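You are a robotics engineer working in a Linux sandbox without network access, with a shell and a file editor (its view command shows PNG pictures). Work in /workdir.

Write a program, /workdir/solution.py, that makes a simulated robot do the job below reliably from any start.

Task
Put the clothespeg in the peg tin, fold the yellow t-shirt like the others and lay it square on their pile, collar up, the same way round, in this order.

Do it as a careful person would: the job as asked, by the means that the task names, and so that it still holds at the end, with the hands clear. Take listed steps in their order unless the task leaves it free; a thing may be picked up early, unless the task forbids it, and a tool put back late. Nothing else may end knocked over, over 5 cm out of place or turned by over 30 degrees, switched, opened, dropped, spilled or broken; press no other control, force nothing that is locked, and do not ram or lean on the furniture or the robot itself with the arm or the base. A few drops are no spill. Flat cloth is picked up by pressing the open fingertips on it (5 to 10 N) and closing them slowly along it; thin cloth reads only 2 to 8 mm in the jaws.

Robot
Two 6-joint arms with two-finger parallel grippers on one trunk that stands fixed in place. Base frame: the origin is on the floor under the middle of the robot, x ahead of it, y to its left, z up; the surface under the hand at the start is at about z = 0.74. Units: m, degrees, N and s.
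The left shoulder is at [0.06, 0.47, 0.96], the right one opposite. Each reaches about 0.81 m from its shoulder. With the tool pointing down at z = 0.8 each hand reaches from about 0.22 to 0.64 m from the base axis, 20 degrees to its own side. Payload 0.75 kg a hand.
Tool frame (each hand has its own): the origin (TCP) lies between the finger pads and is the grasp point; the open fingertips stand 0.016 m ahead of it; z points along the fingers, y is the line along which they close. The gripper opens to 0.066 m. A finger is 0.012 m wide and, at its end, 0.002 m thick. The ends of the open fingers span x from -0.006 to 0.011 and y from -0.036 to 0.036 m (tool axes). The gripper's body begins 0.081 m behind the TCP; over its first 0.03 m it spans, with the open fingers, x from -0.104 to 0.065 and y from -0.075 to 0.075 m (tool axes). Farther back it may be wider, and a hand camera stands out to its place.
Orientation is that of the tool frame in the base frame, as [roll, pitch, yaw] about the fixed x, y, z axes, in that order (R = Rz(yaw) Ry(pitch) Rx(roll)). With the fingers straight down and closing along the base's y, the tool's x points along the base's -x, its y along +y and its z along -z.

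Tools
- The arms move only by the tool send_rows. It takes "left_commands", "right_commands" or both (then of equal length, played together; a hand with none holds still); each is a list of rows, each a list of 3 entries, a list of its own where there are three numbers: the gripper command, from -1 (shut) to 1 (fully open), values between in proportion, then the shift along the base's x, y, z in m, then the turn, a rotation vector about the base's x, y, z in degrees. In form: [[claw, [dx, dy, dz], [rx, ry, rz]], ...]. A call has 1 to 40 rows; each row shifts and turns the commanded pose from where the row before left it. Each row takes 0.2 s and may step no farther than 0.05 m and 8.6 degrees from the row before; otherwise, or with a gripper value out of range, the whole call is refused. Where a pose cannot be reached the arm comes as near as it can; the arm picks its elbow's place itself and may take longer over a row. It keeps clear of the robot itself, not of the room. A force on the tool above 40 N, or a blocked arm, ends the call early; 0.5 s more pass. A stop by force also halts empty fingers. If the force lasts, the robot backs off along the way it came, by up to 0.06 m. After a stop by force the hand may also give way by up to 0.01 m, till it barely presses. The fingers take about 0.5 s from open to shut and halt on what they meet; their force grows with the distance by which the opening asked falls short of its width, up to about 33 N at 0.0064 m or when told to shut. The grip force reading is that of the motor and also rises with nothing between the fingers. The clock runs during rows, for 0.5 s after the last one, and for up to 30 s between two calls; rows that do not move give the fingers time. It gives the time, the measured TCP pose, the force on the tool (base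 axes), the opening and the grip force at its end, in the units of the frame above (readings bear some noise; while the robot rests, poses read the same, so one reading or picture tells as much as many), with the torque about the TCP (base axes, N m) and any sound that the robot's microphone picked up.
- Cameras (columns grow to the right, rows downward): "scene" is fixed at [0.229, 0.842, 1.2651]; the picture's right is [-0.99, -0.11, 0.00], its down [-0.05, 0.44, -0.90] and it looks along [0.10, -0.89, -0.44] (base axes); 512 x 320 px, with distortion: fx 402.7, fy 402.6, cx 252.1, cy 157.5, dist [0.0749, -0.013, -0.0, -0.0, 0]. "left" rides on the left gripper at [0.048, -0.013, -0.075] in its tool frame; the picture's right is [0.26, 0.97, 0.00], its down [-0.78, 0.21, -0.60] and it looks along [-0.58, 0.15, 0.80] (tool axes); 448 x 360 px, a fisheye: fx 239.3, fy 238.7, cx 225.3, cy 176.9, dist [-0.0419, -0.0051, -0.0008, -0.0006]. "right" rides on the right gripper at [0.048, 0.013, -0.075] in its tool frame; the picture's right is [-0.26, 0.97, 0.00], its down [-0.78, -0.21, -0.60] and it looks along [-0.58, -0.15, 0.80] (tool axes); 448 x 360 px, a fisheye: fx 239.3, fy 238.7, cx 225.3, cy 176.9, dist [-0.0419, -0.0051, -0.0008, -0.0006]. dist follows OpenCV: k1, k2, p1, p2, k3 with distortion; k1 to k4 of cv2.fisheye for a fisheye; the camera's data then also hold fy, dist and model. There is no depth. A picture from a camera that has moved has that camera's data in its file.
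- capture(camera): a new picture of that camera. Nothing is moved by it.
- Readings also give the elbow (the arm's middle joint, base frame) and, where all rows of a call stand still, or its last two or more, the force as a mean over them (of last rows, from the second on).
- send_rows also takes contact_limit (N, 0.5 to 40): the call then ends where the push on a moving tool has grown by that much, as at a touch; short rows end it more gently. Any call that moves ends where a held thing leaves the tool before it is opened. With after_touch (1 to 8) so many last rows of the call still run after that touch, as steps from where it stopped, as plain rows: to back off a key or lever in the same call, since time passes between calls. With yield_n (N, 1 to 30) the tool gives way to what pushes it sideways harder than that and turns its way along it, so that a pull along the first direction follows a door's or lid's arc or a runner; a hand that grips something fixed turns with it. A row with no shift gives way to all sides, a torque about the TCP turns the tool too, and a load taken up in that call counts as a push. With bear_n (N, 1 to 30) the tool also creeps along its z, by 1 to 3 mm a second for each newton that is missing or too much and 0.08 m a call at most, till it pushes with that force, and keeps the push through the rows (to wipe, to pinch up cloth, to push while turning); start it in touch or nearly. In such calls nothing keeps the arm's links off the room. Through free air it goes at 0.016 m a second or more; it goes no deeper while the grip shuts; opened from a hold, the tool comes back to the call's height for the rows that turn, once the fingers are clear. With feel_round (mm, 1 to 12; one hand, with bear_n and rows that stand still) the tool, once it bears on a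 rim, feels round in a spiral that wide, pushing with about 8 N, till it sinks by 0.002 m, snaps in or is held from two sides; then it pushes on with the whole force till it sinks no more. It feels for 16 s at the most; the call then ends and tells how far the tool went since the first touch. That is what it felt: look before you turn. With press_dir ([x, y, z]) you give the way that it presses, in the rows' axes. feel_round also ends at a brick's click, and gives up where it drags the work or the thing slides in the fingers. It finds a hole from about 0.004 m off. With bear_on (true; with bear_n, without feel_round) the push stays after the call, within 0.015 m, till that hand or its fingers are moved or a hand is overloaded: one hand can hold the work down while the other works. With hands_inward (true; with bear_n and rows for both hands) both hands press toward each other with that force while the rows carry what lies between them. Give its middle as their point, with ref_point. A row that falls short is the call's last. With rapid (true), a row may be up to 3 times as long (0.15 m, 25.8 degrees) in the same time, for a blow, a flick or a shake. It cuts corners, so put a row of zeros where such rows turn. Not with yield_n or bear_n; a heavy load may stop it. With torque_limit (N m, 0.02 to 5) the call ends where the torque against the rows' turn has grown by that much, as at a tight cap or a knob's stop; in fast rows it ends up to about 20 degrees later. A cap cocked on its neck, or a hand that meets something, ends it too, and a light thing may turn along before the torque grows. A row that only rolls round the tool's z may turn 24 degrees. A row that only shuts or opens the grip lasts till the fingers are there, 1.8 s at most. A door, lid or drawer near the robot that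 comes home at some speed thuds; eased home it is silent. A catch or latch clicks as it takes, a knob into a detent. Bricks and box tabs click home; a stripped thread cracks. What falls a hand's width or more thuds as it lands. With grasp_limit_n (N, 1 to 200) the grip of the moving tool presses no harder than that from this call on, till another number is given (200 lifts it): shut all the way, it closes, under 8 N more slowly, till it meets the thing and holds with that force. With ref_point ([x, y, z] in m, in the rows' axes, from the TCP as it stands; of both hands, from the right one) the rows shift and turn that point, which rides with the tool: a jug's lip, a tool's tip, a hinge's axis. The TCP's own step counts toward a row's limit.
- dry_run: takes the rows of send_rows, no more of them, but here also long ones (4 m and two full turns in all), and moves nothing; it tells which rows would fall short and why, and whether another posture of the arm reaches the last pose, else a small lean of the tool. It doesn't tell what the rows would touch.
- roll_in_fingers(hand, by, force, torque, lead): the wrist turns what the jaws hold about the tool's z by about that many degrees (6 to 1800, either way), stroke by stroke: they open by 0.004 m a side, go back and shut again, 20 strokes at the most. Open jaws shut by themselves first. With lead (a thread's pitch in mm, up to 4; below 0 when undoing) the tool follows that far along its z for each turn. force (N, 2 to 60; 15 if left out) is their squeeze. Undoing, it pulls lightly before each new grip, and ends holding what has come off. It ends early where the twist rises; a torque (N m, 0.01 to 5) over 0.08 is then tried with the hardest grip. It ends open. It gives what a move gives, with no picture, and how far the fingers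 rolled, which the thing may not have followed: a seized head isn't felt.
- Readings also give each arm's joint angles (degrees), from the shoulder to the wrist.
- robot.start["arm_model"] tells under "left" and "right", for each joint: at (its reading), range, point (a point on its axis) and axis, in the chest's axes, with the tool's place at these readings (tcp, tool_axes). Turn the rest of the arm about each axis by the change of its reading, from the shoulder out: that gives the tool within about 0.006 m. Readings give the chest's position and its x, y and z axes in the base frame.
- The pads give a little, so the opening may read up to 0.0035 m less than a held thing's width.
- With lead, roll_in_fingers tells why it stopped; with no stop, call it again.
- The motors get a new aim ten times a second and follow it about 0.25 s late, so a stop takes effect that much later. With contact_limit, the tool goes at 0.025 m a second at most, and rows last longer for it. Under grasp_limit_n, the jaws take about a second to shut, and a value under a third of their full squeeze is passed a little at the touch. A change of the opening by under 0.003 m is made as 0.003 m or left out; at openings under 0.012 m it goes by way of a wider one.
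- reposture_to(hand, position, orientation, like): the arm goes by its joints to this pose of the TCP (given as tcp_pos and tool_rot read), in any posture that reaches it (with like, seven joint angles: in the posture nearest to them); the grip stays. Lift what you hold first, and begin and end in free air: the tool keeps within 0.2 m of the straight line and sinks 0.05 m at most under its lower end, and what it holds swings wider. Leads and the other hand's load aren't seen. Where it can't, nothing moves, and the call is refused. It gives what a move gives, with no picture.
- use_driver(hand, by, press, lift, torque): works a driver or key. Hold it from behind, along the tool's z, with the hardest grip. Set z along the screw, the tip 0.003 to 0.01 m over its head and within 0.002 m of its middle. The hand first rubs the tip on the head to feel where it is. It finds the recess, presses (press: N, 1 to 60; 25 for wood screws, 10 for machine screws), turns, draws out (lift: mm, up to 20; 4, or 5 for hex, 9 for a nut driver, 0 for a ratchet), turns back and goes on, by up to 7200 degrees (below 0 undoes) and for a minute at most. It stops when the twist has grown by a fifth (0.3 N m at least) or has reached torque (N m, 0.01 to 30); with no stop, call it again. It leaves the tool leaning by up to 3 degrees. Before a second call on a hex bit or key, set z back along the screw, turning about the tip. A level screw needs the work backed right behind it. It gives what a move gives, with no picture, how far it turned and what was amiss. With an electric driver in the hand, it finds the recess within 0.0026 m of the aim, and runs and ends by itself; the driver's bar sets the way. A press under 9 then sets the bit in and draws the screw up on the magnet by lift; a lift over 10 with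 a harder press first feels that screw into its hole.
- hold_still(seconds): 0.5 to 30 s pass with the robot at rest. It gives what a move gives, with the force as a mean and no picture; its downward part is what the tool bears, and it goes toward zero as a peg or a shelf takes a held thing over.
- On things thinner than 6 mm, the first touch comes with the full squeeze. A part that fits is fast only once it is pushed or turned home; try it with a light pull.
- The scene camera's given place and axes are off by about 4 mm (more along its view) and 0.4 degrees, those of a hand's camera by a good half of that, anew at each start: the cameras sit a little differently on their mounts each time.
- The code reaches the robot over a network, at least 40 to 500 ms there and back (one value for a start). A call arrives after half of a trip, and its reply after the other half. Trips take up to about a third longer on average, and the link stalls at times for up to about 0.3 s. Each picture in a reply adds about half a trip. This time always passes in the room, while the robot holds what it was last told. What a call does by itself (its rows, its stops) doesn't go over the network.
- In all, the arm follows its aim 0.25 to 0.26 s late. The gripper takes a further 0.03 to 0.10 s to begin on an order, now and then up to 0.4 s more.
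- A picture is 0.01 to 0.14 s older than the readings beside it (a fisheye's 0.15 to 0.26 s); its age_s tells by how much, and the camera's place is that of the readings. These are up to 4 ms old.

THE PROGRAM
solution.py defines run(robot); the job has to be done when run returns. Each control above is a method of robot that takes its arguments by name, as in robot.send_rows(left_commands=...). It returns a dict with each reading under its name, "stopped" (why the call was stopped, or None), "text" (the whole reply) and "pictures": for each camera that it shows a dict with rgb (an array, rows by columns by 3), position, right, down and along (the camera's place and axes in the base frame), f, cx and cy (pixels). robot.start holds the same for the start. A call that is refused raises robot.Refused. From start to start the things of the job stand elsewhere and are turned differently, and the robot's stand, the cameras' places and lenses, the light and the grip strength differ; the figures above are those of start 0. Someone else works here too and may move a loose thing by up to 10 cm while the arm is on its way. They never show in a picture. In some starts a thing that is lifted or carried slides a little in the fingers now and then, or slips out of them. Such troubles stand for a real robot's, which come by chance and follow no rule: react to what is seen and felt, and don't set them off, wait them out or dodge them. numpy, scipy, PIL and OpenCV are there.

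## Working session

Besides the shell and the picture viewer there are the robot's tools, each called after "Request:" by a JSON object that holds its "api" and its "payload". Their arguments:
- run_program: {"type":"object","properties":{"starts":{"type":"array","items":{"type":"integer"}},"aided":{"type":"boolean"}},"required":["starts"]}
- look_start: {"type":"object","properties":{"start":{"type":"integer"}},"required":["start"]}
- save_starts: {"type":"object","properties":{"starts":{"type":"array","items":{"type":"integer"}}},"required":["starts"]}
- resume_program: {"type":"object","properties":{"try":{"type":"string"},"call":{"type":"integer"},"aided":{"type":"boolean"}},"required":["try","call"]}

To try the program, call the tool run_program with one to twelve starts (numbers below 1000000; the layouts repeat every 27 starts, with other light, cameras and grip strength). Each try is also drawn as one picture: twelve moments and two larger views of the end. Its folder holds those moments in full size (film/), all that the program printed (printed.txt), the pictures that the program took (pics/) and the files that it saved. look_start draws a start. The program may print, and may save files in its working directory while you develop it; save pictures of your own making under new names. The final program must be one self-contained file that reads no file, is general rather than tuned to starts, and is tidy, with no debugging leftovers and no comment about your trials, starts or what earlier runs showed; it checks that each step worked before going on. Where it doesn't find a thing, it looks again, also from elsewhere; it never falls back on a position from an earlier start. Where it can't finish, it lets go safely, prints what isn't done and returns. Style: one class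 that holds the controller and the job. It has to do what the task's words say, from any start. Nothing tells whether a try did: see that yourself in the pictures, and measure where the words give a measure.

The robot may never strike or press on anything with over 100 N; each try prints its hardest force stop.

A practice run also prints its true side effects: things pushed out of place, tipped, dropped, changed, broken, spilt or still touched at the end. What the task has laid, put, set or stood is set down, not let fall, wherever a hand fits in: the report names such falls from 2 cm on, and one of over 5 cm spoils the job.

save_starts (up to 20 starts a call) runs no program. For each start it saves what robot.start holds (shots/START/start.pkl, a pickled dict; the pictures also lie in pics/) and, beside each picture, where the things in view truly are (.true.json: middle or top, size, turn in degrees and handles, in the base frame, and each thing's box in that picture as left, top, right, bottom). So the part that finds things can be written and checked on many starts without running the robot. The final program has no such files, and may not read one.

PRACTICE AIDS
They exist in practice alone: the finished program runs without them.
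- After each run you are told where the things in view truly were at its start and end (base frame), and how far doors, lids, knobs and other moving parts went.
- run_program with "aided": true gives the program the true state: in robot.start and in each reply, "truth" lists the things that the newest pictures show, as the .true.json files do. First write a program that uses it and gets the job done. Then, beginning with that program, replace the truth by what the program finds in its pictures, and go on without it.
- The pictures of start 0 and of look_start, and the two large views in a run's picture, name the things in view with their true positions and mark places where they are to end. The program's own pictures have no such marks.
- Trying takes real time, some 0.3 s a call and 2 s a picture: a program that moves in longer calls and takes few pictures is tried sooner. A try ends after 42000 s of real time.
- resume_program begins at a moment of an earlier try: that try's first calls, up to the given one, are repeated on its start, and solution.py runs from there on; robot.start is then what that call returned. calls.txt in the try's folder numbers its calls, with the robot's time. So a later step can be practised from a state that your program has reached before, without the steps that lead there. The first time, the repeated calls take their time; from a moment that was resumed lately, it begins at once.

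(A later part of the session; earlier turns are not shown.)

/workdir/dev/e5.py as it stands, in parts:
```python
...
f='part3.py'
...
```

Request:
{"api": "run_program", "payload": {"starts": [326,327,329,331,332,333,335,336,341,348,349,350]}}

```text
start 326: the program ran to its end; ended at 859 s after 560 calls; force stops 0; side effects: none; picture: runs/033_start326/film.png
truly, at the start (base frame, m): clothespeg middle [0.415, 0.252, 0.748], turned -47.0 degrees; wash tin top [0.646, -0.209, 0.744], turned -59.0 degrees; yellow t-shirt middle [0.418, 0.508, 0.777], its own corners (two of the hem, then the upper outer ends) [[0.404, 0.486, 0.745], [0.407, 0.538, 0.746], [0.374, 0.588, 0.745], [0.472, 0.466, 0.745]], the middle of its top edge [0.411, 0.533, 0.813], 18% lying open; washing tray middle [0.413, 0.515, 0.76], turned -85.0 degrees; folded green t-shirt middle [0.38, -0.284, 0.771], turned -75.0 degrees; folded blue t-shirt middle [0.393, -0.283, 0.75], turned -77.0 degrees
truly, at the end (base frame, m): clothespeg middle [0.653, -0.211, 0.752], turned -59.0 degrees; yellow t-shirt middle [0.353, -0.28, 0.795], its own corners (two of the hem, then the upper outer ends) [[0.449, -0.257, 0.783], [0.404, -0.278, 0.786], [0.351, -0.251, 0.783], [0.412, -0.268, 0.788]], the middle of its top edge [0.462, -0.273, 0.783], 27% lying open; folded green t-shirt middle [0.369, -0.281, 0.771], turned -76.0 degrees; washing tray middle [0.412, 0.515, 0.76], turned -85.0 degrees; folded blue t-shirt middle [0.374, -0.273, 0.75], turned -76.0 degrees
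Peg: the grasp missed the peg
Done.

start 327: the program ran to its end; ended at 684 s after 363 calls; force stops 0; side effects: none; picture: runs/033_start327/film.png
truly, at the start (base frame, m): clothespeg middle [0.438, 0.059, 0.748], turned 22.0 degrees; wash tin top [0.711, -0.341, 0.744], turned -73.0 degrees; yellow t-shirt middle [0.555, 0.271, 0.777], its own corners (two of the hem, then the upper outer ends) [[0.538, 0.251, 0.745], [0.549, 0.302, 0.746], [0.524, 0.356, 0.745], [0.603, 0.222, 0.745]], the middle of its top edge [0.552, 0.297, 0.813], 18% lying open; washing tray middle [0.551, 0.279, 0.76], turned -93.0 degrees
truly, at the end (base frame, m): clothespeg middle [0.725, -0.338, 0.752], turned -71.0 degrees; wash tin top [0.706, -0.342, 0.744], turned -72.0 degrees; yellow t-shirt middle [0.455, -0.478, 0.797], its own corners (two of the hem, then the upper outer ends) [[0.553, -0.45, 0.783], [0.527, -0.488, 0.783], [0.457, -0.462, 0.788], [0.491, -0.477, 0.793]], the middle of its top edge [0.543, -0.474, 0.798], 27% lying open; folded green t-shirt middle [0.466, -0.478, 0.771], turned -85.0 degrees; folded blue t-shirt middle [0.472, -0.476, 0.75], turned -87.0 degrees; washing tray middle [0.551, 0.278, 0.76], turned -93.0 degrees
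Done.

start 329: the program ran to its end; ended at 620 s after 398 calls; force stops 0; side effects: none; picture: runs/033_start329/film.png
truly, at the start (base frame, m): clothespeg middle [0.481, 0.144, 0.748], turned 171.0 degrees; wash tin top [0.685, -0.383, 0.744], turned -116.0 degrees; yellow t-shirt middle [0.404, 0.307, 0.777], its own corners (two of the hem, then the upper outer ends) [[0.389, 0.287, 0.745], [0.395, 0.339, 0.746], [0.366, 0.39, 0.745], [0.456, 0.262, 0.745]], the middle of its top edge [0.399, 0.333, 0.813], 18% lying open; folded green t-shirt middle [0.427, -0.371, 0.771], turned -83.0 degrees; washing tray middle [0.399, 0.315, 0.76], turned -89.0 degrees; folded blue t-shirt middle [0.44, -0.373, 0.75], turned -85.0 degrees
truly, at the end (base frame, m): clothespeg middle [0.689, -0.388, 0.752], turned -116.0 degrees; wash tin top [0.684, -0.383, 0.744], turned -116.0 degrees; yellow t-shirt middle [0.425, -0.374, 0.796], its own corners (two of the hem, then the upper outer ends) [[0.514, -0.306, 0.783], [0.469, -0.343, 0.783], [0.453, -0.362, 0.785], [0.451, -0.416, 0.797]], the middle of its top edge [0.53, -0.365, 0.783], 25% lying open; folded green t-shirt middle [0.43, -0.38, 0.771], turned -85.0 degrees; folded blue t-shirt middle [0.437, -0.378, 0.75], turned -88.0 degrees; washing tray middle [0.397, 0.32, 0.76], turned -88.0 degrees; peg tin middle [0.684, -0.383, 0.762], turned -116.0 degrees
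Done.

start 331: the program ran to its end; ended at 580 s after 322 calls; force stops 0; side effects: none; picture: runs/033_start331/film.png
truly, at the start (base frame, m): clothespeg middle [0.403, 0.127, 0.748], turned -141.0 degrees; yellow t-shirt middle [0.464, 0.33, 0.777], its own corners (two of the hem, then the upper outer ends) [[0.444, 0.315, 0.745], [0.467, 0.362, 0.746], [0.456, 0.421, 0.745], [0.499, 0.271, 0.745]], the middle of its top edge [0.469, 0.356, 0.813], 18% lying open; washing tray middle [0.463, 0.339, 0.76], turned -108.0 degrees; folded green t-shirt middle [0.414, -0.426, 0.771], turned -91.0 degrees; folded blue t-shirt middle [0.425, -0.436, 0.75], turned -94.0 degrees
truly, at the end (base frame, m): clothespeg middle [0.635, -0.36, 0.752], turned -82.0 degrees; wash tin top [0.638, -0.36, 0.744], turned -86.0 degrees; yellow t-shirt middle [0.393, -0.441, 0.796], its own corners (two of the hem, then the upper outer ends) [[0.449, -0.4, 0.796], [0.43, -0.425, 0.792], [0.426, -0.422, 0.787], [0.427, -0.473, 0.804]], the middle of its top edge [0.51, -0.432, 0.783], 27% lying open; folded green t-shirt middle [0.402, -0.443, 0.771], turned -86.0 degrees; folded blue t-shirt middle [0.41, -0.438, 0.75], turned -87.0 degrees; washing tray middle [0.461, 0.341, 0.76], turned -107.0 degrees; peg tin middle [0.638, -0.36, 0.762], turned -86.0 degrees
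Done.

start 332: the program ran to its end; ended at 851 s after 470 calls; force stops 0; side effects: none; picture: runs/033_start332/film.png
truly, at the start (base frame, m): clothespeg middle [0.511, 0.195, 0.748], turned -59.0 degrees; wash tin top [0.742, -0.307, 0.744], turned -69.0 degrees; yellow t-shirt middle [0.579, 0.42, 0.777], its own corners (two of the hem, then the upper outer ends) [[0.57, 0.396, 0.745], [0.563, 0.448, 0.746], [0.522, 0.49, 0.745], [0.641, 0.389, 0.745]], the middle of its top edge [0.568, 0.444, 0.813], 18% lying open; washing tray middle [0.573, 0.426, 0.76], turned -74.0 degrees
truly, at the end (base frame, m): clothespeg middle [0.768, -0.299, 0.752], turned -64.0 degrees; wash tin top [0.738, -0.306, 0.744], turned -65.0 degrees; yellow t-shirt middle [0.484, -0.308, 0.796], its own corners (two of the hem, then the upper outer ends) [[0.569, -0.286, 0.787], [0.555, -0.306, 0.793], [0.504, -0.275, 0.789], [0.517, -0.347, 0.799]], the middle of its top edge [0.589, -0.316, 0.783], 24% lying open; folded green t-shirt middle [0.491, -0.317, 0.771], turned -85.0 degrees; folded blue t-shirt middle [0.501, -0.314, 0.75], turned -87.0 degrees; washing tray middle [0.57, 0.433, 0.76], turned -74.0 degrees
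Done.

start 333: the program ran to its end; ended at 494 s after 324 calls; force stops 0; side effects: none; picture: runs/033_start333/film.png
truly, at the start (base frame, m): clothespeg middle [0.319, -0.022, 0.748], turned -15.0 degrees; wash tin top [0.641, -0.466, 0.744], turned -110.0 degrees; yellow t-shirt middle [0.435, 0.243, 0.777], its own corners (two of the hem, then the upper outer ends) [[0.428, 0.218, 0.745], [0.416, 0.269, 0.746], [0.37, 0.307, 0.745], [0.499, 0.22, 0.745]], the middle of its top edge [0.421, 0.266, 0.813], 18% lying open; washing tray middle [0.428, 0.248, 0.76], turned -67.0 degrees
truly, at the end (base frame, m): clothespeg middle [0.64, -0.464, 0.752], turned 68.0 degrees; wash tin top [0.643, -0.466, 0.744], turned -110.0 degrees; yellow t-shirt middle [0.395, -0.464, 0.795], its own corners (two of the hem, then the upper outer ends) [[0.493, -0.43, 0.783], [0.453, -0.439, 0.785], [0.401, -0.433, 0.786], [0.437, -0.496, 0.798]], the middle of its top edge [0.516, -0.453, 0.787], 26% lying open; folded green t-shirt middle [0.413, -0.464, 0.771], turned -78.0 degrees; folded blue t-shirt middle [0.421, -0.459, 0.75], turned -81.0 degrees; washing tray middle [0.424, 0.253, 0.76], turned -68.0 degrees; peg tin middle [0.643, -0.466, 0.762], turned -110.0 degrees
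Done.

start 335: the program ran to its end; ended at 753 s after 403 calls; force stops 0; side effects: none; picture: runs/033_start335/film.png
truly, at the start (base frame, m): clothespeg middle [0.442, 0.042, 0.748], turned 144.0 degrees; yellow t-shirt middle [0.547, 0.285, 0.777], its own corners (two of the hem, then the upper outer ends) [[0.536, 0.262, 0.745], [0.534, 0.315, 0.746], [0.496, 0.361, 0.745], [0.606, 0.25, 0.745]], the middle of its top edge [0.539, 0.31, 0.813], 18% lying open; washing tray middle [0.542, 0.292, 0.76], turned -79.0 degrees
truly, at the end (base frame, m): clothespeg middle [0.73, -0.43, 0.752], turned -98.0 degrees; yellow t-shirt middle [0.472, -0.487, 0.797], its own corners (two of the hem, then the upper outer ends) [[0.58, -0.489, 0.783], [0.52, -0.456, 0.783], [0.464, -0.454, 0.783], [0.501, -0.499, 0.796]], the middle of its top edge [0.527, -0.554, 0.807], 25% lying open; folded green t-shirt middle [0.48, -0.496, 0.771], turned -115.0 degrees; folded blue t-shirt middle [0.485, -0.493, 0.75], turned -115.0 degrees; washing tray middle [0.542, 0.296, 0.76], turned -79.0 degrees
Done.

start 336: the program ran to its end; ended at 477 s after 319 calls; force stops 0; side effects: none; picture: runs/033_start336/film.png
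truly, at the start (base frame, m): clothespeg middle [0.294, 0.069, 0.748], turned 95.0 degrees; wash tin top [0.624, -0.492, 0.744], turned -127.0 degrees; yellow t-shirt middle [0.418, 0.294, 0.777], its own corners (two of the hem, then the upper outer ends) [[0.403, 0.274, 0.745], [0.411, 0.325, 0.746], [0.384, 0.378, 0.745], [0.468, 0.247, 0.745]], the middle of its top edge [0.415, 0.32, 0.813], 18% lying open; washing tray middle [0.414, 0.302, 0.76], turned -91.0 degrees
truly, at the end (base frame, m): clothespeg middle [0.622, -0.495, 0.752], turned 53.0 degrees; wash tin top [0.624, -0.492, 0.744], turned -127.0 degrees; yellow t-shirt middle [0.365, -0.441, 0.795], its own corners (two of the hem, then the upper outer ends) [[0.448, -0.441, 0.783], [0.426, -0.441, 0.79], [0.352, -0.398, 0.783], [0.407, -0.473, 0.791]], the middle of its top edge [0.477, -0.461, 0.785], 26% lying open; folded green t-shirt middle [0.374, -0.443, 0.771], turned -90.0 degrees; folded blue t-shirt middle [0.378, -0.448, 0.75], turned -95.0 degrees; washing tray middle [0.409, 0.306, 0.76], turned -90.0 degrees; peg tin middle [0.624, -0.492, 0.762], turned -127.0 degrees
Done.

start 341: the program ran to its end; ended at 558 s after 344 calls; force stops 0; side effects: none; picture: runs/033_start341/film.png
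truly, at the start (base frame, m): clothespeg middle [0.49, 0.195, 0.748], turned 61.0 degrees; wash tin top [0.648, -0.359, 0.744], turned -65.0 degrees; yellow t-shirt middle [0.441, 0.429, 0.777], its own corners (two of the hem, then the upper outer ends) [[0.428, 0.407, 0.745], [0.431, 0.459, 0.746], [0.397, 0.508, 0.745], [0.497, 0.388, 0.745]], the middle of its top edge [0.435, 0.454, 0.813], 18% lying open; folded green t-shirt middle [0.411, -0.273, 0.771], turned -91.0 degrees; washing tray middle [0.436, 0.436, 0.76], turned -84.0 degrees; folded blue t-shirt middle [0.421, -0.284, 0.75], turned -94.0 degrees
truly, at the end (base frame, m): clothespeg middle [0.646, -0.359, 0.752], turned 114.0 degrees; wash tin top [0.648, -0.359, 0.744], turned -65.0 degrees; yellow t-shirt middle [0.411, -0.276, 0.796], its own corners (two of the hem, then the upper outer ends) [[0.496, -0.275, 0.789], [0.485, -0.303, 0.784], [0.443, -0.241, 0.782], [0.412, -0.292, 0.793]], the middle of its top edge [0.514, -0.294, 0.785], 26% lying open; washing tray middle [0.432, 0.439, 0.76], turned -83.0 degrees; folded green t-shirt middle [0.418, -0.28, 0.771], turned -100.0 degrees; folded blue t-shirt middle [0.421, -0.286, 0.75], turned -102.0 degrees; peg tin middle [0.648, -0.359, 0.762], turned -65.0 degrees
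Done.

start 348: the program ran to its end; ended at 575 s after 374 calls; force stops 0; side effects: none; picture: runs/033_start348/film.png
truly, at the start (base frame, m): clothespeg middle [0.345, -0.035, 0.748], turned -44.0 degrees; wash tin top [0.697, -0.439, 0.744], turned -56.0 degrees; yellow t-shirt middle [0.416, 0.194, 0.777], its own corners (two of the hem, then the upper outer ends) [[0.403, 0.172, 0.745], [0.406, 0.224, 0.746], [0.372, 0.274, 0.745], [0.472, 0.153, 0.745]], the middle of its top edge [0.41, 0.22, 0.813], 18% lying open; washing tray middle [0.412, 0.201, 0.76], turned -84.0 degrees
truly, at the end (base frame, m): clothespeg middle [0.694, -0.431, 0.752], turned 126.0 degrees; wash tin top [0.693, -0.44, 0.744], turned -55.0 degrees; yellow t-shirt middle [0.444, -0.507, 0.794], its own corners (two of the hem, then the upper outer ends) [[0.538, -0.432, 0.786], [0.501, -0.49, 0.788], [0.496, -0.466, 0.782], [0.455, -0.549, 0.796]], the middle of its top edge [0.546, -0.47, 0.783], 28% lying open; folded green t-shirt middle [0.453, -0.51, 0.771], turned -79.0 degrees; folded blue t-shirt middle [0.458, -0.503, 0.75], turned -83.0 degrees; washing tray middle [0.411, 0.205, 0.76], turned -85.0 degrees
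Done.

start 349: the program ran to its end; ended at 605 s after 377 calls; force stops 0; side effects: none; picture: runs/033_start349/film.png
truly, at the start (base frame, m): clothespeg middle [0.408, 0.181, 0.748], turned -153.0 degrees; yellow t-shirt middle [0.408, 0.372, 0.777], its own corners (two of the hem, then the upper outer ends) [[0.39, 0.354, 0.745], [0.404, 0.404, 0.746], [0.383, 0.46, 0.745], [0.453, 0.32, 0.745]], the middle of its top edge [0.407, 0.398, 0.813], 18% lying open; washing tray middle [0.405, 0.38, 0.76], turned -97.0 degrees; folded green t-shirt middle [0.457, -0.338, 0.771], turned -63.0 degrees; folded blue t-shirt middle [0.469, -0.344, 0.75], turned -65.0 degrees
truly, at the end (base frame, m): clothespeg middle [0.696, -0.371, 0.752], turned -90.0 degrees; yellow t-shirt middle [0.445, -0.353, 0.795], its own corners (two of the hem, then the upper outer ends) [[0.492, -0.308, 0.799], [0.493, -0.321, 0.793], [0.452, -0.315, 0.782], [0.482, -0.358, 0.801]], the middle of its top edge [0.548, -0.308, 0.783], 28% lying open; folded green t-shirt middle [0.456, -0.349, 0.771], turned -60.0 degrees; washing tray middle [0.397, 0.383, 0.76], turned -97.0 degrees; folded blue t-shirt middle [0.463, -0.354, 0.75], turned -62.0 degrees
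Done.

start 350: the program ran to its end; ended at 1083 s after 717 calls; force stops 0; side effects: none; picture: runs/033_start350/film.png
truly, at the start (base frame, m): clothespeg middle [0.301, 0.051, 0.748], turned 139.0 degrees; wash tin top [0.607, -0.356, 0.744], turned -82.0 degrees; yellow t-shirt middle [0.432, 0.302, 0.777], its own corners (two of the hem, then the upper outer ends) [[0.419, 0.281, 0.745], [0.423, 0.333, 0.746], [0.391, 0.384, 0.745], [0.486, 0.26, 0.745]], the middle of its top edge [0.427, 0.328, 0.813], 18% lying open; washing tray middle [0.428, 0.31, 0.76], turned -86.0 degrees
truly, at the end (base frame, m): clothespeg middle [0.604, -0.353, 0.752], turned 98.0 degrees; wash tin top [0.607, -0.356, 0.744], turned -82.0 degrees; yellow t-shirt middle [0.35, -0.426, 0.794], its own corners (two of the hem, then the upper outer ends) [[0.458, -0.393, 0.783], [0.425, -0.421, 0.783], [0.36, -0.398, 0.782], [0.382, -0.431, 0.795]], the middle of its top edge [0.459, -0.444, 0.787], 28% lying open; folded green t-shirt middle [0.359, -0.434, 0.771], turned -94.0 degrees; folded blue t-shirt middle [0.364, -0.434, 0.75], turned -94.0 degrees; washing tray middle [0.424, 0.317, 0.76], turned -86.0 degrees; peg tin middle [0.607, -0.356, 0.762], turned -82.0 degrees
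Shirt: the near side is too short to turn under
Shirt: stopped in row 1 (right hand): the held thing left the tool; the commanded pose is now the measured one
Done.
```

```bash
cd /workdir/runs; ls 033_start335 033_start335/film; ls 033_start335/pics | tail -16; tail -25 033_start335/calls.txt | cut -c1-140; python3 -c "
from PIL import Image; import glob
print(Image.open('033_start335/film.png').size,[ (f.split('/')[-1],Image.open(f).size) for f in sorted(glob.glob('033_start335/film/*'))[-3:]])"; cat ../dev/ends.py
```

```text
033_start335:
calls.txt
film
film.png
pics
printed.txt
solution.py

033_start335/film:
00_0s.png
01_42s.png
02_75s.png
03_113s.png
04_154s.png
05_209s.png
06_291s.png
07_387s.png
08_502s.png
09_577s.png
10_674s.png
11_753s.png
428_right.json
428_right.png
430_right.json
430_right.png
432_right.json
432_right.png
434_right.json
434_right.png
436_left.json
436_left.png
438_left.json
438_left.png
444_left.json
444_left.png
447_left.json
447_left.png
379 715.7 s send_rows
380 717.0 s send_rows
381 718.3 s send_rows
382 720.0 s send_rows
383 723.3 s send_rows
384 723.6 s capture
385 725.7 s send_rows
386 726.0 s capture
387 728.3 s send_rows
388 728.6 s capture
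389 730.7 s send_rows
390 731.0 s capture
391 733.7 s send_rows
392 734.1 s capture
393 736.1 s send_rows
394 736.5 s capture
395 738.8 s send_rows
396 741.2 s send_rows
397 742.9 s send_rows
398 745.4 s send_rows
399 747.7 s send_rows
400 748.0 s capture
401 750.2 s send_rows
402 750.6 s capture
403 752.8 s send_rows
(1280, 1000) [('09_577s.png', (640, 400)), ('10_674s.png', (640, 400)), ('11_753s.png', (640, 400))]
"""last views of the bundle, framed on the true end place of the green shirt"""
from final import *
END={'030':{216:(.416,-.325,-93),217:(.44,-.419,-107),220:(.406,-.427,-90),222:(.408,-.251,-77),229:(.377,-.398,-87),230:(.422,-.443,-85),231:(.422,-.332,-78),235:(.448,-.347,-69),236:(.435,-.228,-79),237:(.415,-.401,-100),238:(.403,-.247,-87),239:(.419,-.438,-101)}}
ims=[]
for k,(x,y,a) in END[sys.argv[1]].items():
    run='%s_start%d'%(sys.argv[1],k); ns=groups(run)[-1]; P=load(run,ns); fr=np.array([x,y,a+90]); J=job_at(run,ns[0])
    V=View(P,PILE_TOP+0.018,xr=(-0.15,0.15),yr=(-0.15,0.15),res=0.3/330,frame=fr); V.im=(V.im/1.15).astype(np.uint8)
    V.poly(np.array([[1,1],[1,-1],[-1,-1],[-1,1]])*[0.1145,0.0945],(0,255,0))
    m=J.shirt_in(P,PILE_TOP+0.015,fr[:2]); e=extent(m,fr)
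    V.text(run).text('%.0f %.0f | %.0f %.0f fill %.2f'%(*(e.T.ravel()*1e3),area(m)/np.prod(e[1]-e[0])),324); ims.append(V)
sheet(ims,4)
```

View /workdir/runs/033_start335/film.png

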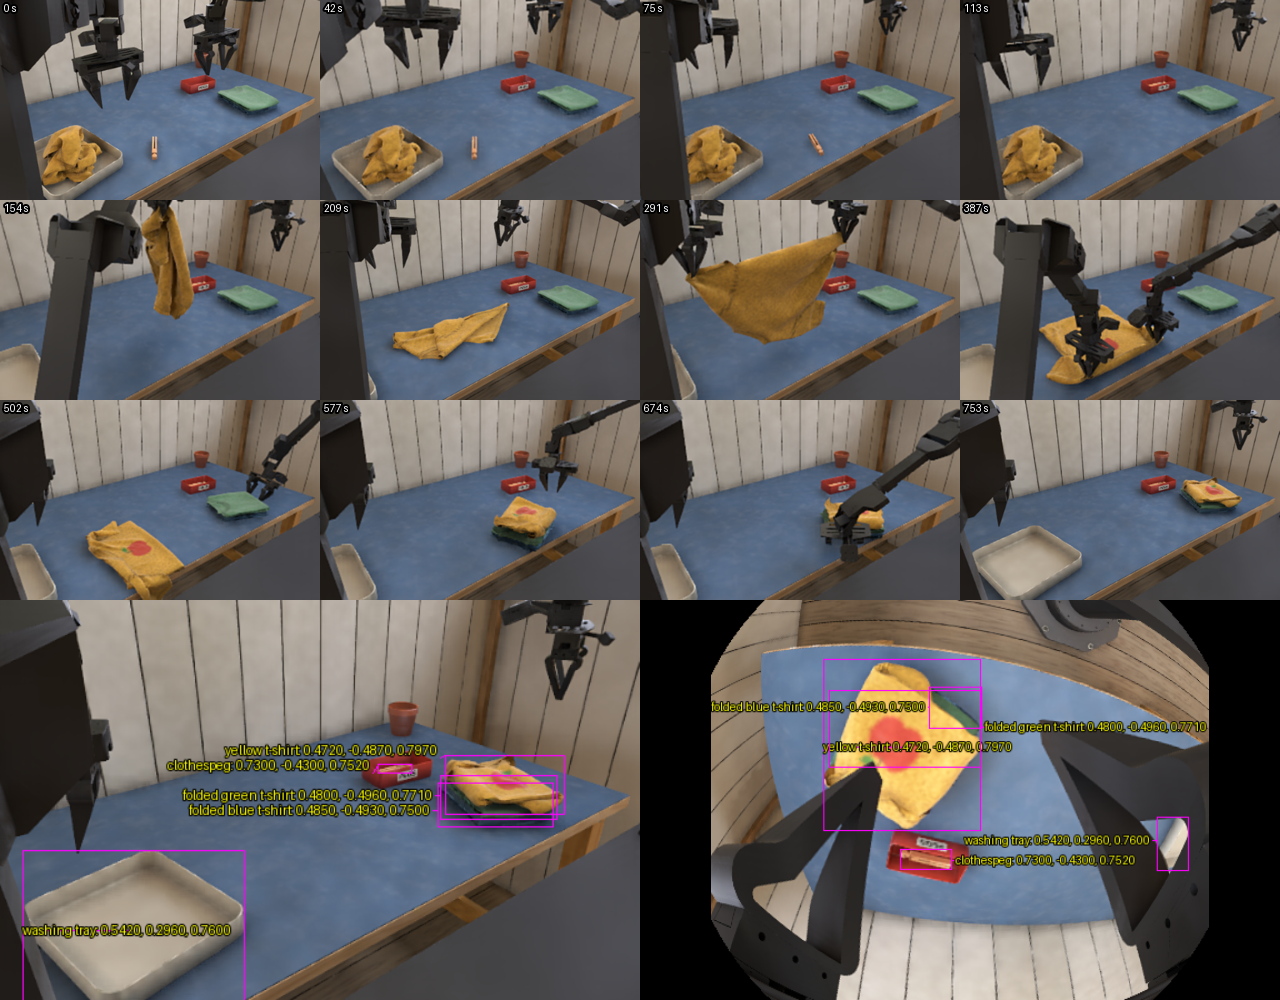

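```bash
cd /workdir; ls; ls runs | tail -15; ls runs/033_start335 runs/033_start335/film; ls runs/033_start335/pics | tail -8; cat dev/ends.py; wc solution.py
```

```text
dev
pics
runs
shots
solution.py
start0
032_start300
032_start305
032_start308
033_start326
033_start327
033_start329
033_start331
033_start332
033_start333
033_start335
033_start336
033_start341
033_start348
033_start349
033_start350
runs/033_start335:
calls.txt
film
film.png
pics
printed.txt
solution.py

runs/033_start335/film:
00_0s.png
01_42s.png
02_75s.png
03_113s.png
04_154s.png
05_209s.png
06_291s.png
07_387s.png
08_502s.png
09_577s.png
10_674s.png
11_753s.png
436_left.json
436_left.png
438_left.json
438_left.png
444_left.json
444_left.png
447_left.json
447_left.png
"""last views of the bundle, framed on the true end place of the green shirt"""
from final import *
END={'030':{216:(.416,-.325,-93),217:(.44,-.419,-107),220:(.406,-.427,-90),222:(.408,-.251,-77),229:(.377,-.398,-87),230:(.422,-.443,-85),231:(.422,-.332,-78),235:(.448,-.347,-69),236:(.435,-.228,-79),237:(.415,-.401,-100),238:(.403,-.247,-87),239:(.419,-.438,-101)}}
ims=[]
for k,(x,y,a) in END[sys.argv[1]].items():
    run='%s_start%d'%(sys.argv[1],k); ns=groups(run)[-1]; P=load(run,ns); fr=np.array([x,y,a+90]); J=job_at(run,ns[0])
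    V=View(P,PILE_TOP+0.018,xr=(-0.15,0.15),yr=(-0.15,0.15),res=0.3/330,frame=fr); V.im=(V.im/1.15).astype(np.uint8)
    V.poly(np.array([[1,1],[1,-1],[-1,-1],[-1,1]])*[0.1145,0.0945],(0,255,0))
    m=J.shirt_in(P,PILE_TOP+0.015,fr[:2]); e=extent(m,fr)
    V.text(run).text('%.0f %.0f | %.0f %.0f fill %.2f'%(*(e.T.ravel()*1e3),area(m)/np.prod(e[1]-e[0])),324); ims.append(V)
sheet(ims,4)
 1491  9307 77054 solution.py
```

```bash
cd /workdir; sed -n 1,420p solution.py
```

```text
"""Puts the clothespeg in its tin, then folds the yellow t-shirt onto the pile of the others.

The shirt is opened out and laid face up, folded in half, and draped on the pile so that both of its sides turn
under. That takes both hands, so the tray and the pile are shifted for the while and put back at the end.
"""
from itertools import combinations, permutations, product
from types import SimpleNamespace

import cv2
import numpy as np
from scipy import ndimage
from scipy.optimize import least_squares
from scipy.spatial.transform import Rotation

TABLE, RIM, PILE_TOP = 0.74, 0.78, 0.782
MIDDLE = 0.1
OPEN, SHUT = 1.0, -1.0
SIDE = {"left": 1, "right": -1}
OTHER = {"left": "right", "right": "left"}

UPPER_ARM, FOREARM, HAND, ELBOW_BEND = 0.3058, 0.3, 0.1997, np.radians(11.27)
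FINGERTIP, REACH, SAG = 0.016, 0.594, 0.009
DOWN = np.diag([-1.0, 1.0, -1.0])
FLANGE = np.array([[0, 0, 1.0], [0, 1, 0], [-1, 0, 0]])
PALM_BALLS = [[0, y, -0.096, 0.023] for y in np.linspace(-0.06, 0.06, 6)] + [
    [0, 0, -0.13, 0.033], [0, 0, -0.165, 0.033], [-0.05, 0, -0.115, 0.022], [-0.082, 0, -0.118, 0.03],
    [0.05, 0, -0.08, 0.022]]
HAND_BALLS = np.array([[0, 0, -0.015, 0.02], [0, 0, -0.055, 0.03]] + PALM_BALLS)

CELL = 0.004
MAP_X, MAP_Y = np.meshgrid(np.arange(0.12, 1.0, CELL), np.arange(-0.8, 0.8, CELL), indexing="ij")
MAP = np.stack([MAP_X, MAP_Y], -1)

# One half of each outline, as (along, across). A shirt's collar points along; the flat shirt's origin is on its hem.
SHIRT, FOLDED, TRAY, TIN = (np.concatenate([half, np.array(half)[::-1] * [1, -1]]) for half in (
    [[0.407, 0], [0.42, 0.06], [0.379, 0.14], [0.305, 0.25], [0.225, 0.2], [0.24, 0.153], [0, 0.146]],
    [[0.096, 0], [0.106, 0.052], [0.095, 0.062], [0.085, 0.088], [-0.095, 0.083], [-0.106, 0.07]],
    [[0.135, 0.1], [0.12, 0.115], [-0.12, 0.115], [-0.135, 0.1]],
    [[0.08, 0.042], [-0.08, 0.042]]))
SHIRT_LENGTH, APPLE, APPLE_AREA = 0.42, 0.277, 0.0031
SHOULDER, HALF_FOLD, SIDE_FOLD = np.array([0.386, 0.127]), 0.2, 0.085
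SLEEVES, HEM = [[0.29, 0.24], [0.29, -0.24]], [[0, 0.146], [0, -0.146]]
PILE_SIZE = np.array([0.229, 0.189])


# ---------------------------------------------------------------- geometry

def wrap(angle, period=360):
    return (angle + period / 2) % period - period / 2


def hinge(x):
    return np.maximum(x, 0)


def length(v):
    return np.linalg.norm(v, axis=-1)


def unit(v):
    return np.asarray(v, float) / (length(v) + 1e-12)


def bearing(v):
    return np.degrees(np.arctan2(v[1], v[0]))


def toward(angle):
    return np.stack([np.cos(np.radians(angle)), np.sin(np.radians(angle))], -1)


def at(xy, z):
    xy = np.asarray(xy, float)[..., :2]
    return np.concatenate([xy, np.full(xy.shape[:-1] + (1,), z)], -1)


def placed(points, frame):
    """Points given in a frame (x, y, angle), in the base frame."""
    points, frame = np.asarray(points), np.asarray(frame)
    return frame[..., :2] + points[..., :1] * toward(frame[..., 2]) + points[..., 1:] * toward(frame[..., 2] + 90)


def local(points, frame):
    """Points of the base frame in a frame (x, y, angle)."""
    frame = np.asarray(frame)
    offset, u = points - frame[..., :2], toward(frame[..., 2])
    return np.stack([offset[..., 0] * u[..., 0] + offset[..., 1] * u[..., 1],
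                     offset[..., 1] * u[..., 0] - offset[..., 0] * u[..., 1]], -1)


def about(axis, radians):
    c, s, i, j = np.cos(radians), np.sin(radians), (axis + 1) % 3, (axis + 2) % 3
    R = np.eye(3)
    R[i, i], R[i, j], R[j, i], R[j, j] = c, -s, s, c
    return R


def leaning(lean, azimuth):
    """The rotation that swings a downward tool's tip toward the azimuth."""
    turn = about(2, np.radians(azimuth))
    return turn @ about(1, -np.radians(lean)) @ turn.T


def tool(yaw=0, lean=0, azimuth=None):
    """A downward tool whose camera looks toward yaw; its jaws close across that."""
    return leaning(lean, yaw if azimuth is None else azimuth) @ about(2, np.radians(yaw)) @ DOWN


def jaws(opening):
    return opening / 0.033 - 1


def block(frame, outline, top):
    """A thing that stands in the way, as a box around its outline."""
    return SimpleNamespace(frame=np.array(frame), half=np.max(outline, 0), top=top)


def distance_to(box, points):
    beside = length(hinge(abs(local(points[..., :2], box.frame)) - box.half))
    return np.hypot(beside, hinge(points[..., 2] - box.top))


STAND = block([-0.1, 0, 0], [[0.3, 0.6]], 0.83)


# ---------------------------------------------------------------- the arms

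def shoulder(hand):
    return np.array([0.06, 0.47 * SIDE[hand], 0.96])


def heading(hand, p):
    return bearing(np.asarray(p)[:2] - shoulder(hand)[:2])


def radius(hand, p):
    return length(np.asarray(p)[..., :2] - shoulder(hand)[:2])


def easy_yaw(hand, p, yaw):
    """Of yaw and its opposite, the one that needs the lesser roll of the wrist."""
    return heading(hand, p) + wrap(yaw - heading(hand, p), 180)


def elbow(hand, q):
    return shoulder(hand) + (about(2, -SIDE[hand] * q[0]) @ about(1, q[1] + ELBOW_BEND))[:, 2] * UPPER_ARM


def forward(hand, q):
    s = SIDE[hand]
    fore = about(2, -s * q[0]) @ about(1, q[1] + q[2] - np.pi / 2)
    wrist = fore @ about(0, -s * q[3]) @ about(1, q[4]) @ about(0, -s * q[5])
    return elbow(hand, q) + fore[:, 0] * FOREARM + wrist[:, 0] * HAND, wrist @ FLANGE


def inverse(hand, p, R):
    s = SIDE[hand]
    w = p - R[:, 2] * HAND - shoulder(hand)
    d = np.sqrt(w @ w)
    waist = np.arctan2(w[1], w[0])
    rise = np.arccos(min(1, (UPPER_ARM**2 + d * d - FOREARM**2) / (2 * UPPER_ARM * d)))
    inner = np.arccos(max(-1, (UPPER_ARM**2 + FOREARM**2 - d * d) / (2 * UPPER_ARM * FOREARM)))
    q1 = np.arctan2(np.hypot(w[0], w[1]), w[2]) - rise - ELBOW_BEND
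    q2 = np.pi - inner + ELBOW_BEND
    M = (about(2, waist) @ about(1, q1 + q2 - np.pi / 2)).T @ R @ FLANGE.T
    return np.array([-s * waist, q1, q2, -s * np.arctan2(M[1, 0], -M[2, 0]),
                     np.arctan2(np.hypot(M[1, 0], M[2, 0]), M[0, 0]), -s * np.arctan2(M[0, 1], M[0, 2])])


def strain(hand, p, R):
    """Above zero where the pose lies beyond the arm's reach or the wrist's bend."""
    q = np.degrees(inverse(hand, p, R))
    return max(length(p - R[:, 2] * HAND - shoulder(hand)) - REACH, (q[4] - 120) * 0.003, (q[1] - 67) * 0.0015)


def within_reach(hand, p, R):
    """The pose, leaned outward by as little as reach asks, and drawn in if that is not enough."""
    if strain(hand, p, R) <= 0:
        return p, R
    azimuth, offset = heading(hand, p), p - shoulder(hand)
    present = np.degrees(np.arctan2(R[:2, 2] @ toward(azimuth), -R[2, 2]))
    low, high = 0, max(0, np.degrees(np.arctan2(np.hypot(*offset[:2]), -offset[2])) - 26 - present)
    for _ in range(9):
        middle = (low + high) / 2
        low, high = (low, middle) if strain(hand, p, leaning(middle, azimuth) @ R) <= 0 else (middle, high)
    R = leaning(high, azimuth) @ R
    for _ in range(40):
        excess = strain(hand, p, R)
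        if excess <= 1e-4:
            break
        p = p - at(toward(azimuth), 0) * excess
    return p, R


def stance(tips, yaws, things, give, lean=0, seed=None):
    """Tool poses for given fingertips that are in reach and keep clear of each other and of the things.

    Each tool twists away from its yaw, and leans along and across it, by as little as it must; give weighs these.
    """
    def poses(x):
        turns = {hand: leaning(across, yaws[hand] + 90) @ tool(yaws[hand] + twist, lean + along, yaws[hand])
                 for hand, (twist, along, across) in zip(tips, x.reshape(-1, 3))}
        return {hand: dict(p=tips[hand] - R[:, 2] * FINGERTIP, R=R) for hand, R in turns.items()}

    def faults(x):
        found, hulls = [], []
        for hand, pose in poses(x).items():
            p, R = pose["p"], pose["R"]
            q, wrist = inverse(hand, p, R), p - R[:, 2] * HAND
            balls = np.r_[np.c_[HAND_BALLS[:, :3] @ R.T + p, HAND_BALLS[:, 3]],
                          np.c_[np.linspace(wrist, elbow(hand, q), 8), np.full(8, 0.033)]]
            q, body = np.degrees(q), balls[2:]
            found += [length(wrist - shoulder(hand)) - REACH + 0.003, (q[1] - 66) * 0.0015, (q[4] - 118) * 0.002,
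                      (22 - q[4]) * 0.001, (abs(q[3]) - 100) * 0.0003, (abs(q[5]) - 168) * 0.001,
                      TABLE + 0.012 - min(body[:, 2] - body[:, 3])]
            found += [0.014 - min(distance_to(box, body) - body[:, 3]) for box in (STAND, *things)]
            hulls.append(balls)
        if len(hulls) == 2:
            a, b = hulls
            found.append(0.025 - np.min(length(a[:, None, :3] - b[:, :3]) - a[:, None, 3] - b[:, 3]))
        return hinge(np.array(found))

    weights = np.tile(give, len(tips))
    x = np.zeros(len(weights)) if seed is None else seed
    if faults(0 * x).any():
        for softness in (0.01, 0.003, 0.001):
            x = least_squares(lambda y: np.r_[(y - 100) / weights, faults(y - 100) / softness], x + 100,
                              x_scale=10, diff_step=2e-3, max_nfev=12, ftol=1e-3).x - 100
    else:
        x = 0 * x
    return SimpleNamespace(poses=poses(x), turns=x, effort=length(x / weights), fault=faults(x).max())


# ---------------------------------------------------------------- pictures

def picture(data):
    u, _, v = np.linalg.svd(np.array([data["right"], data["down"], data["along"]], float).T)
    return SimpleNamespace(
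        rgb=np.asarray(data["rgb"]), position=np.array(data["position"], float), R=u @ v, colours=None,
        focal=np.array([data["f"], data.get("fy", data["f"])]), centre=np.array([data["cx"], data["cy"]]),
        dist=np.array(data.get("dist", np.zeros(5)), float), fisheye=data.get("model") == "fisheye")


def project(pic, points):
    c = (points - pic.position) @ pic.R
    r = np.hypot(c[..., 0], c[..., 1]) + 1e-12
    t = np.arctan2(r, c[..., 2]) if pic.fisheye else r / np.maximum(c[..., 2], 1e-3)
    terms = pic.dist[:4] if pic.fisheye else pic.dist[[0, 1, 4]]
    bent = t * np.polyval(np.r_[terms[::-1], 1], np.minimum(t * t, 2.2))
    return c[..., :2] * (bent / r)[..., None] * pic.focal + pic.centre


def rectify(pic, image, z):
    """The image as seen from straight above, for what lies at height z."""
    uv = project(pic, at(MAP, z)).astype(np.float32)
    return cv2.remap(np.asarray(image, np.float32), uv[..., 0], uv[..., 1], cv2.INTER_LINEAR)


def tints(pic):
    """Each pixel's warmth, greenness and brightness against the table's; that is the bluest wide thing in view."""
    rgb = cv2.GaussianBlur(pic.rgb.astype(np.float32), (0, 0), 0.7) + 3
    warm, green = np.log(rgb[..., 0] / rgb[..., 2]), np.log(rgb[..., 1] / np.sqrt(rgb[..., 0] * rgb[..., 2]))
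    light = rgb.max(2)
    lit = light > 0.4 * np.percentile(light, 80)
    table = lit & (warm < np.percentile(warm[lit], 8) + 0.13)
    return warm - np.median(warm[table]), green - np.median(green[table]), light / np.median(light[table])


def table_grain(pic):
    """The table top's mottling on the map, and where it is seen."""
    sight = at(MAP, TABLE) - pic.position
    sight /= length(sight)[..., None]
    warm, green, light = (cv2.GaussianBlur(tint, (0, 0), 1) for tint in tints(pic))
    table = (warm < 0.14) & (abs(green) < 0.1) & (light > 0.55)
    seen = rectify(pic, ndimage.binary_erosion(table, iterations=3), TABLE) > 0.99
    seen = (seen & (sight @ pic.R[:, 2] > 0.45) & (sight[..., 2] < -0.33)).astype(np.float32)
    grey = np.log(cv2.GaussianBlur(pic.rgb.astype(np.float32), (0, 0), 0.8) @ np.float32([0.45, 0.4, 0.15]) + 5)
    grey = rectify(pic, grey, TABLE) * seen
    fine, coarse = (cv2.GaussianBlur(grey, (0, 0), s) / (cv2.GaussianBlur(seen, (0, 0), s) + 1e-4) for s in (0.9, 3))
    grain = (fine - coarse) * seen
    spread = 1.48 * np.median(abs(grain[seen > 0])) + 1e-6 if seen.any() else 1
    return np.clip(grain / spread, -2.5, 2.5).astype(np.float32), seen


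def match_grain(first, second, search, half=14, stride=12):
    """Pairs of map points at which two pictures show the same patch of the table."""
    (a, seen_a), (b, seen_b) = first, second
    size, pad = 2 * half + 1, half + search
    usable = (cv2.blur(seen_a, (size, size)) > 0.6) & (cv2.blur(seen_b, (size, size)) > 0.4)
    a, b, pairs = np.pad(a, half), np.pad(b, pad), []
    for i, j in np.argwhere(usable[::stride, ::stride]) * stride:
        score = cv2.matchTemplate(b[i:i + 2 * pad + 1, j:j + 2 * pad + 1], a[i:i + size, j:j + size], cv2.TM_CCORR)
        _, best, _, (v, u) = cv2.minMaxLoc(score)
        if not (0 < u < 2 * search and 0 < v < 2 * search) or best < 0.2 * size**2:
            continue
        before, after = score[[u - 1, u], [v, v - 1]], score[[u + 1, u], [v, v + 1]]
        shift = np.array([u, v]) - search + 0.5 * (before - after) / (before + after - 2 * best - 1e-6)
        score[max(0, u - 3):u + 4, max(0, v - 3):v + 4] = 0
        if score.max() < 0.72 * best:
            pairs.append([MAP[i, j], MAP[i, j] + shift * CELL])
    return np.reshape(pairs, (-1, 2, 2))


def colours(pic):
    """Sort a picture's pixels by their tints, which glare washes out; the robot's own dark parts are not clear."""
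    warm, green, light = tints(pic)
    glare = hinge(cv2.GaussianBlur(pic.rgb[..., 0].astype(np.float32), (0, 0), 0.7) - 225) / 30
    core = (warm > 0.78 - 0.28 * glare) & (green > np.maximum(0.125 - 0.02 * glare, 0.11 * warm)) & (light > 0.3)
    yellow = ndimage.binary_dilation(core, iterations=3) & (warm > 0.66 - 0.2 * glare) & (green > 0.07)
    dark = (light < 0.62) & (abs(warm - 0.35) < 0.25) & (abs(green) < 0.1) | (light < 0.2)
    dark = ndimage.binary_dilation(ndimage.binary_opening(dark, iterations=2), iterations=3)
    sunlit = (light > 1.25) & (abs(warm - 0.33) < 0.12)
    return {"yellow": yellow, "clear": ~dark, "red": (warm > 0.6) & (green < 0.13 * glare - 0.22),
            "green": (green > 0.13 - 0.095 * sunlit) & (abs(warm - 0.35) < 0.3) & (light > 0.3) & ~yellow,
            "table": (warm < 0.19) & (abs(green) < 0.1) & (light > 0.3),
            "pale": (warm > 0.28) & (warm < 1.2) & (abs(green - 0.02) < 0.13) & (light > 0.6) | yellow}


def survey(pics, colour, z):
    """The share of the views that see a colour at each place of the map; near and steep views count most."""
    votes, weights = 0, 1e-9
    for pic in pics:
        pic.colours = pic.colours or colours(pic)
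        sight = at(MAP, z) - pic.position
        distance = length(sight)
        clear, found = np.moveaxis(rectify(pic, np.dstack([pic.colours["clear"], pic.colours[colour]]), z), -1, 0)
        weight = (clear > 0.99) * (sight @ pic.R[:, 2] > 0.3 * distance) * sight[..., 2]**6 / distance**8
        votes, weights = votes + weight * found, weights + weight
    return votes / weights


# ---------------------------------------------------------------- shapes on the map

def largest(mask, around=None):
    """The largest patch of a mask, or the one that is largest around a place, with its holes filled."""
    labels, _ = ndimage.label(ndimage.binary_opening(mask))
    counted = labels.ravel() if around is None else labels[length(MAP - around) < 0.08]
    return ndimage.binary_fill_holes(labels == 1 + np.argmax(np.bincount(counted, minlength=2)[1:]))


def area(mask):
    return mask.sum() * CELL**2


def extent(mask, frame):
    """A mask's least and greatest coordinates in a frame."""
    return np.percentile(local(MAP[mask], frame), [0.3, 99.7], 0) + [[-CELL / 2], [CELL / 2]]


def overlap(a, b):
    return (a & b).sum() / max(1, (a | b).sum())


def painted(polygon):
    image = np.zeros(MAP_X.shape, np.uint8)
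    cv2.fillPoly(image, [np.round((polygon - MAP[0, 0])[:, ::-1] / CELL * 16).astype(np.int32)], 1, shift=4)
    return image > 0


def border(mask):
    contours, _ = cv2.findContours(mask.astype(np.uint8), cv2.RETR_EXTERNAL, cv2.CHAIN_APPROX_NONE)
    columns, rows = max(contours, key=len)[:, 0].T
    return MAP[rows, columns]


def convex(points):
    return cv2.convexHull(points.astype(np.float32))[:, 0].astype(float)


def hull_of(mask):
    return painted(convex(border(mask))) if mask.any() else mask


def dense(polygon, step=0.006):
    return np.concatenate([np.linspace(a, b, int(length(b - a) / step + 0.5), endpoint=False)
                           for a, b in zip(polygon, np.roll(polygon, -1, 0))])


def depth_in(mask):
    """The distance from a mask's edge, above zero inside it."""
    return (ndimage.distance_transform_edt(mask) - ndimage.distance_transform_edt(~mask) - mask + 0.5) * CELL


def lookup(field, points, order=1):
    return ndimage.map_coordinates(field, np.moveaxis((points - MAP[0, 0]) / CELL, -1, 0), order=order, mode="nearest")


def settle(misses, start, scales=(0.02, 0.005)):
    """Adjust frames (x, y, angle, ...) until most of the misses vanish; give them and their cost."""
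    x, size = np.array(start, float), np.resize([0.01, 0.01, 3], len(start))
    for scale in scales:
        result = least_squares(lambda y: misses(x + (y - 10) * size), np.full(len(x), 10.0), loss="cauchy",
                               f_scale=scale, diff_step=0.01, max_nfev=15)
        x = x + (result.x - 10) * size
    return x, result.cost


def fit_outline(mask, points, middle, angles):
    """The frame at which an outline's points lie best on a mask's edge, and the share of them that do."""
    depth = depth_in(mask)
    frame, _ = min((settle(lambda x: lookup(depth, placed(points, x)), [*middle, angle]) for angle in angles),
                   key=lambda fit: fit[1])
    return frame, np.mean(abs(lookup(depth, placed(points, frame))) < 0.01)


def find_thing(mask, outline, angles=range(0, 360, 45)):
    mask = largest(mask)
    if area(mask) < 0.5 * area(painted(outline + 0.5)):
        return None
    frame, share = fit_outline(mask, dense(outline), MAP[mask].mean(0), angles)
    return frame if share > 0.55 else None


def find_peg(pale, ground, likely):
    """The best match for a pale bar of the peg's size with nothing but the ground around it: (score, frame)."""
    cells = np.stack(np.mgrid[-20:21, -20:21], -1) * CELL
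    pale, ground, best = pale.astype(np.float32), ground.astype(np.float32), (0, np.zeros(3))
    for angle in range(0, 180, 6):
        beyond = np.max(abs(local(cells, [0, 0, angle])) - [0.055, 0.008], -1)
        bar, ring = (np.float32(part / part.sum()) for part in (beyond < 0, abs(beyond - 0.012) < 0.005))
```

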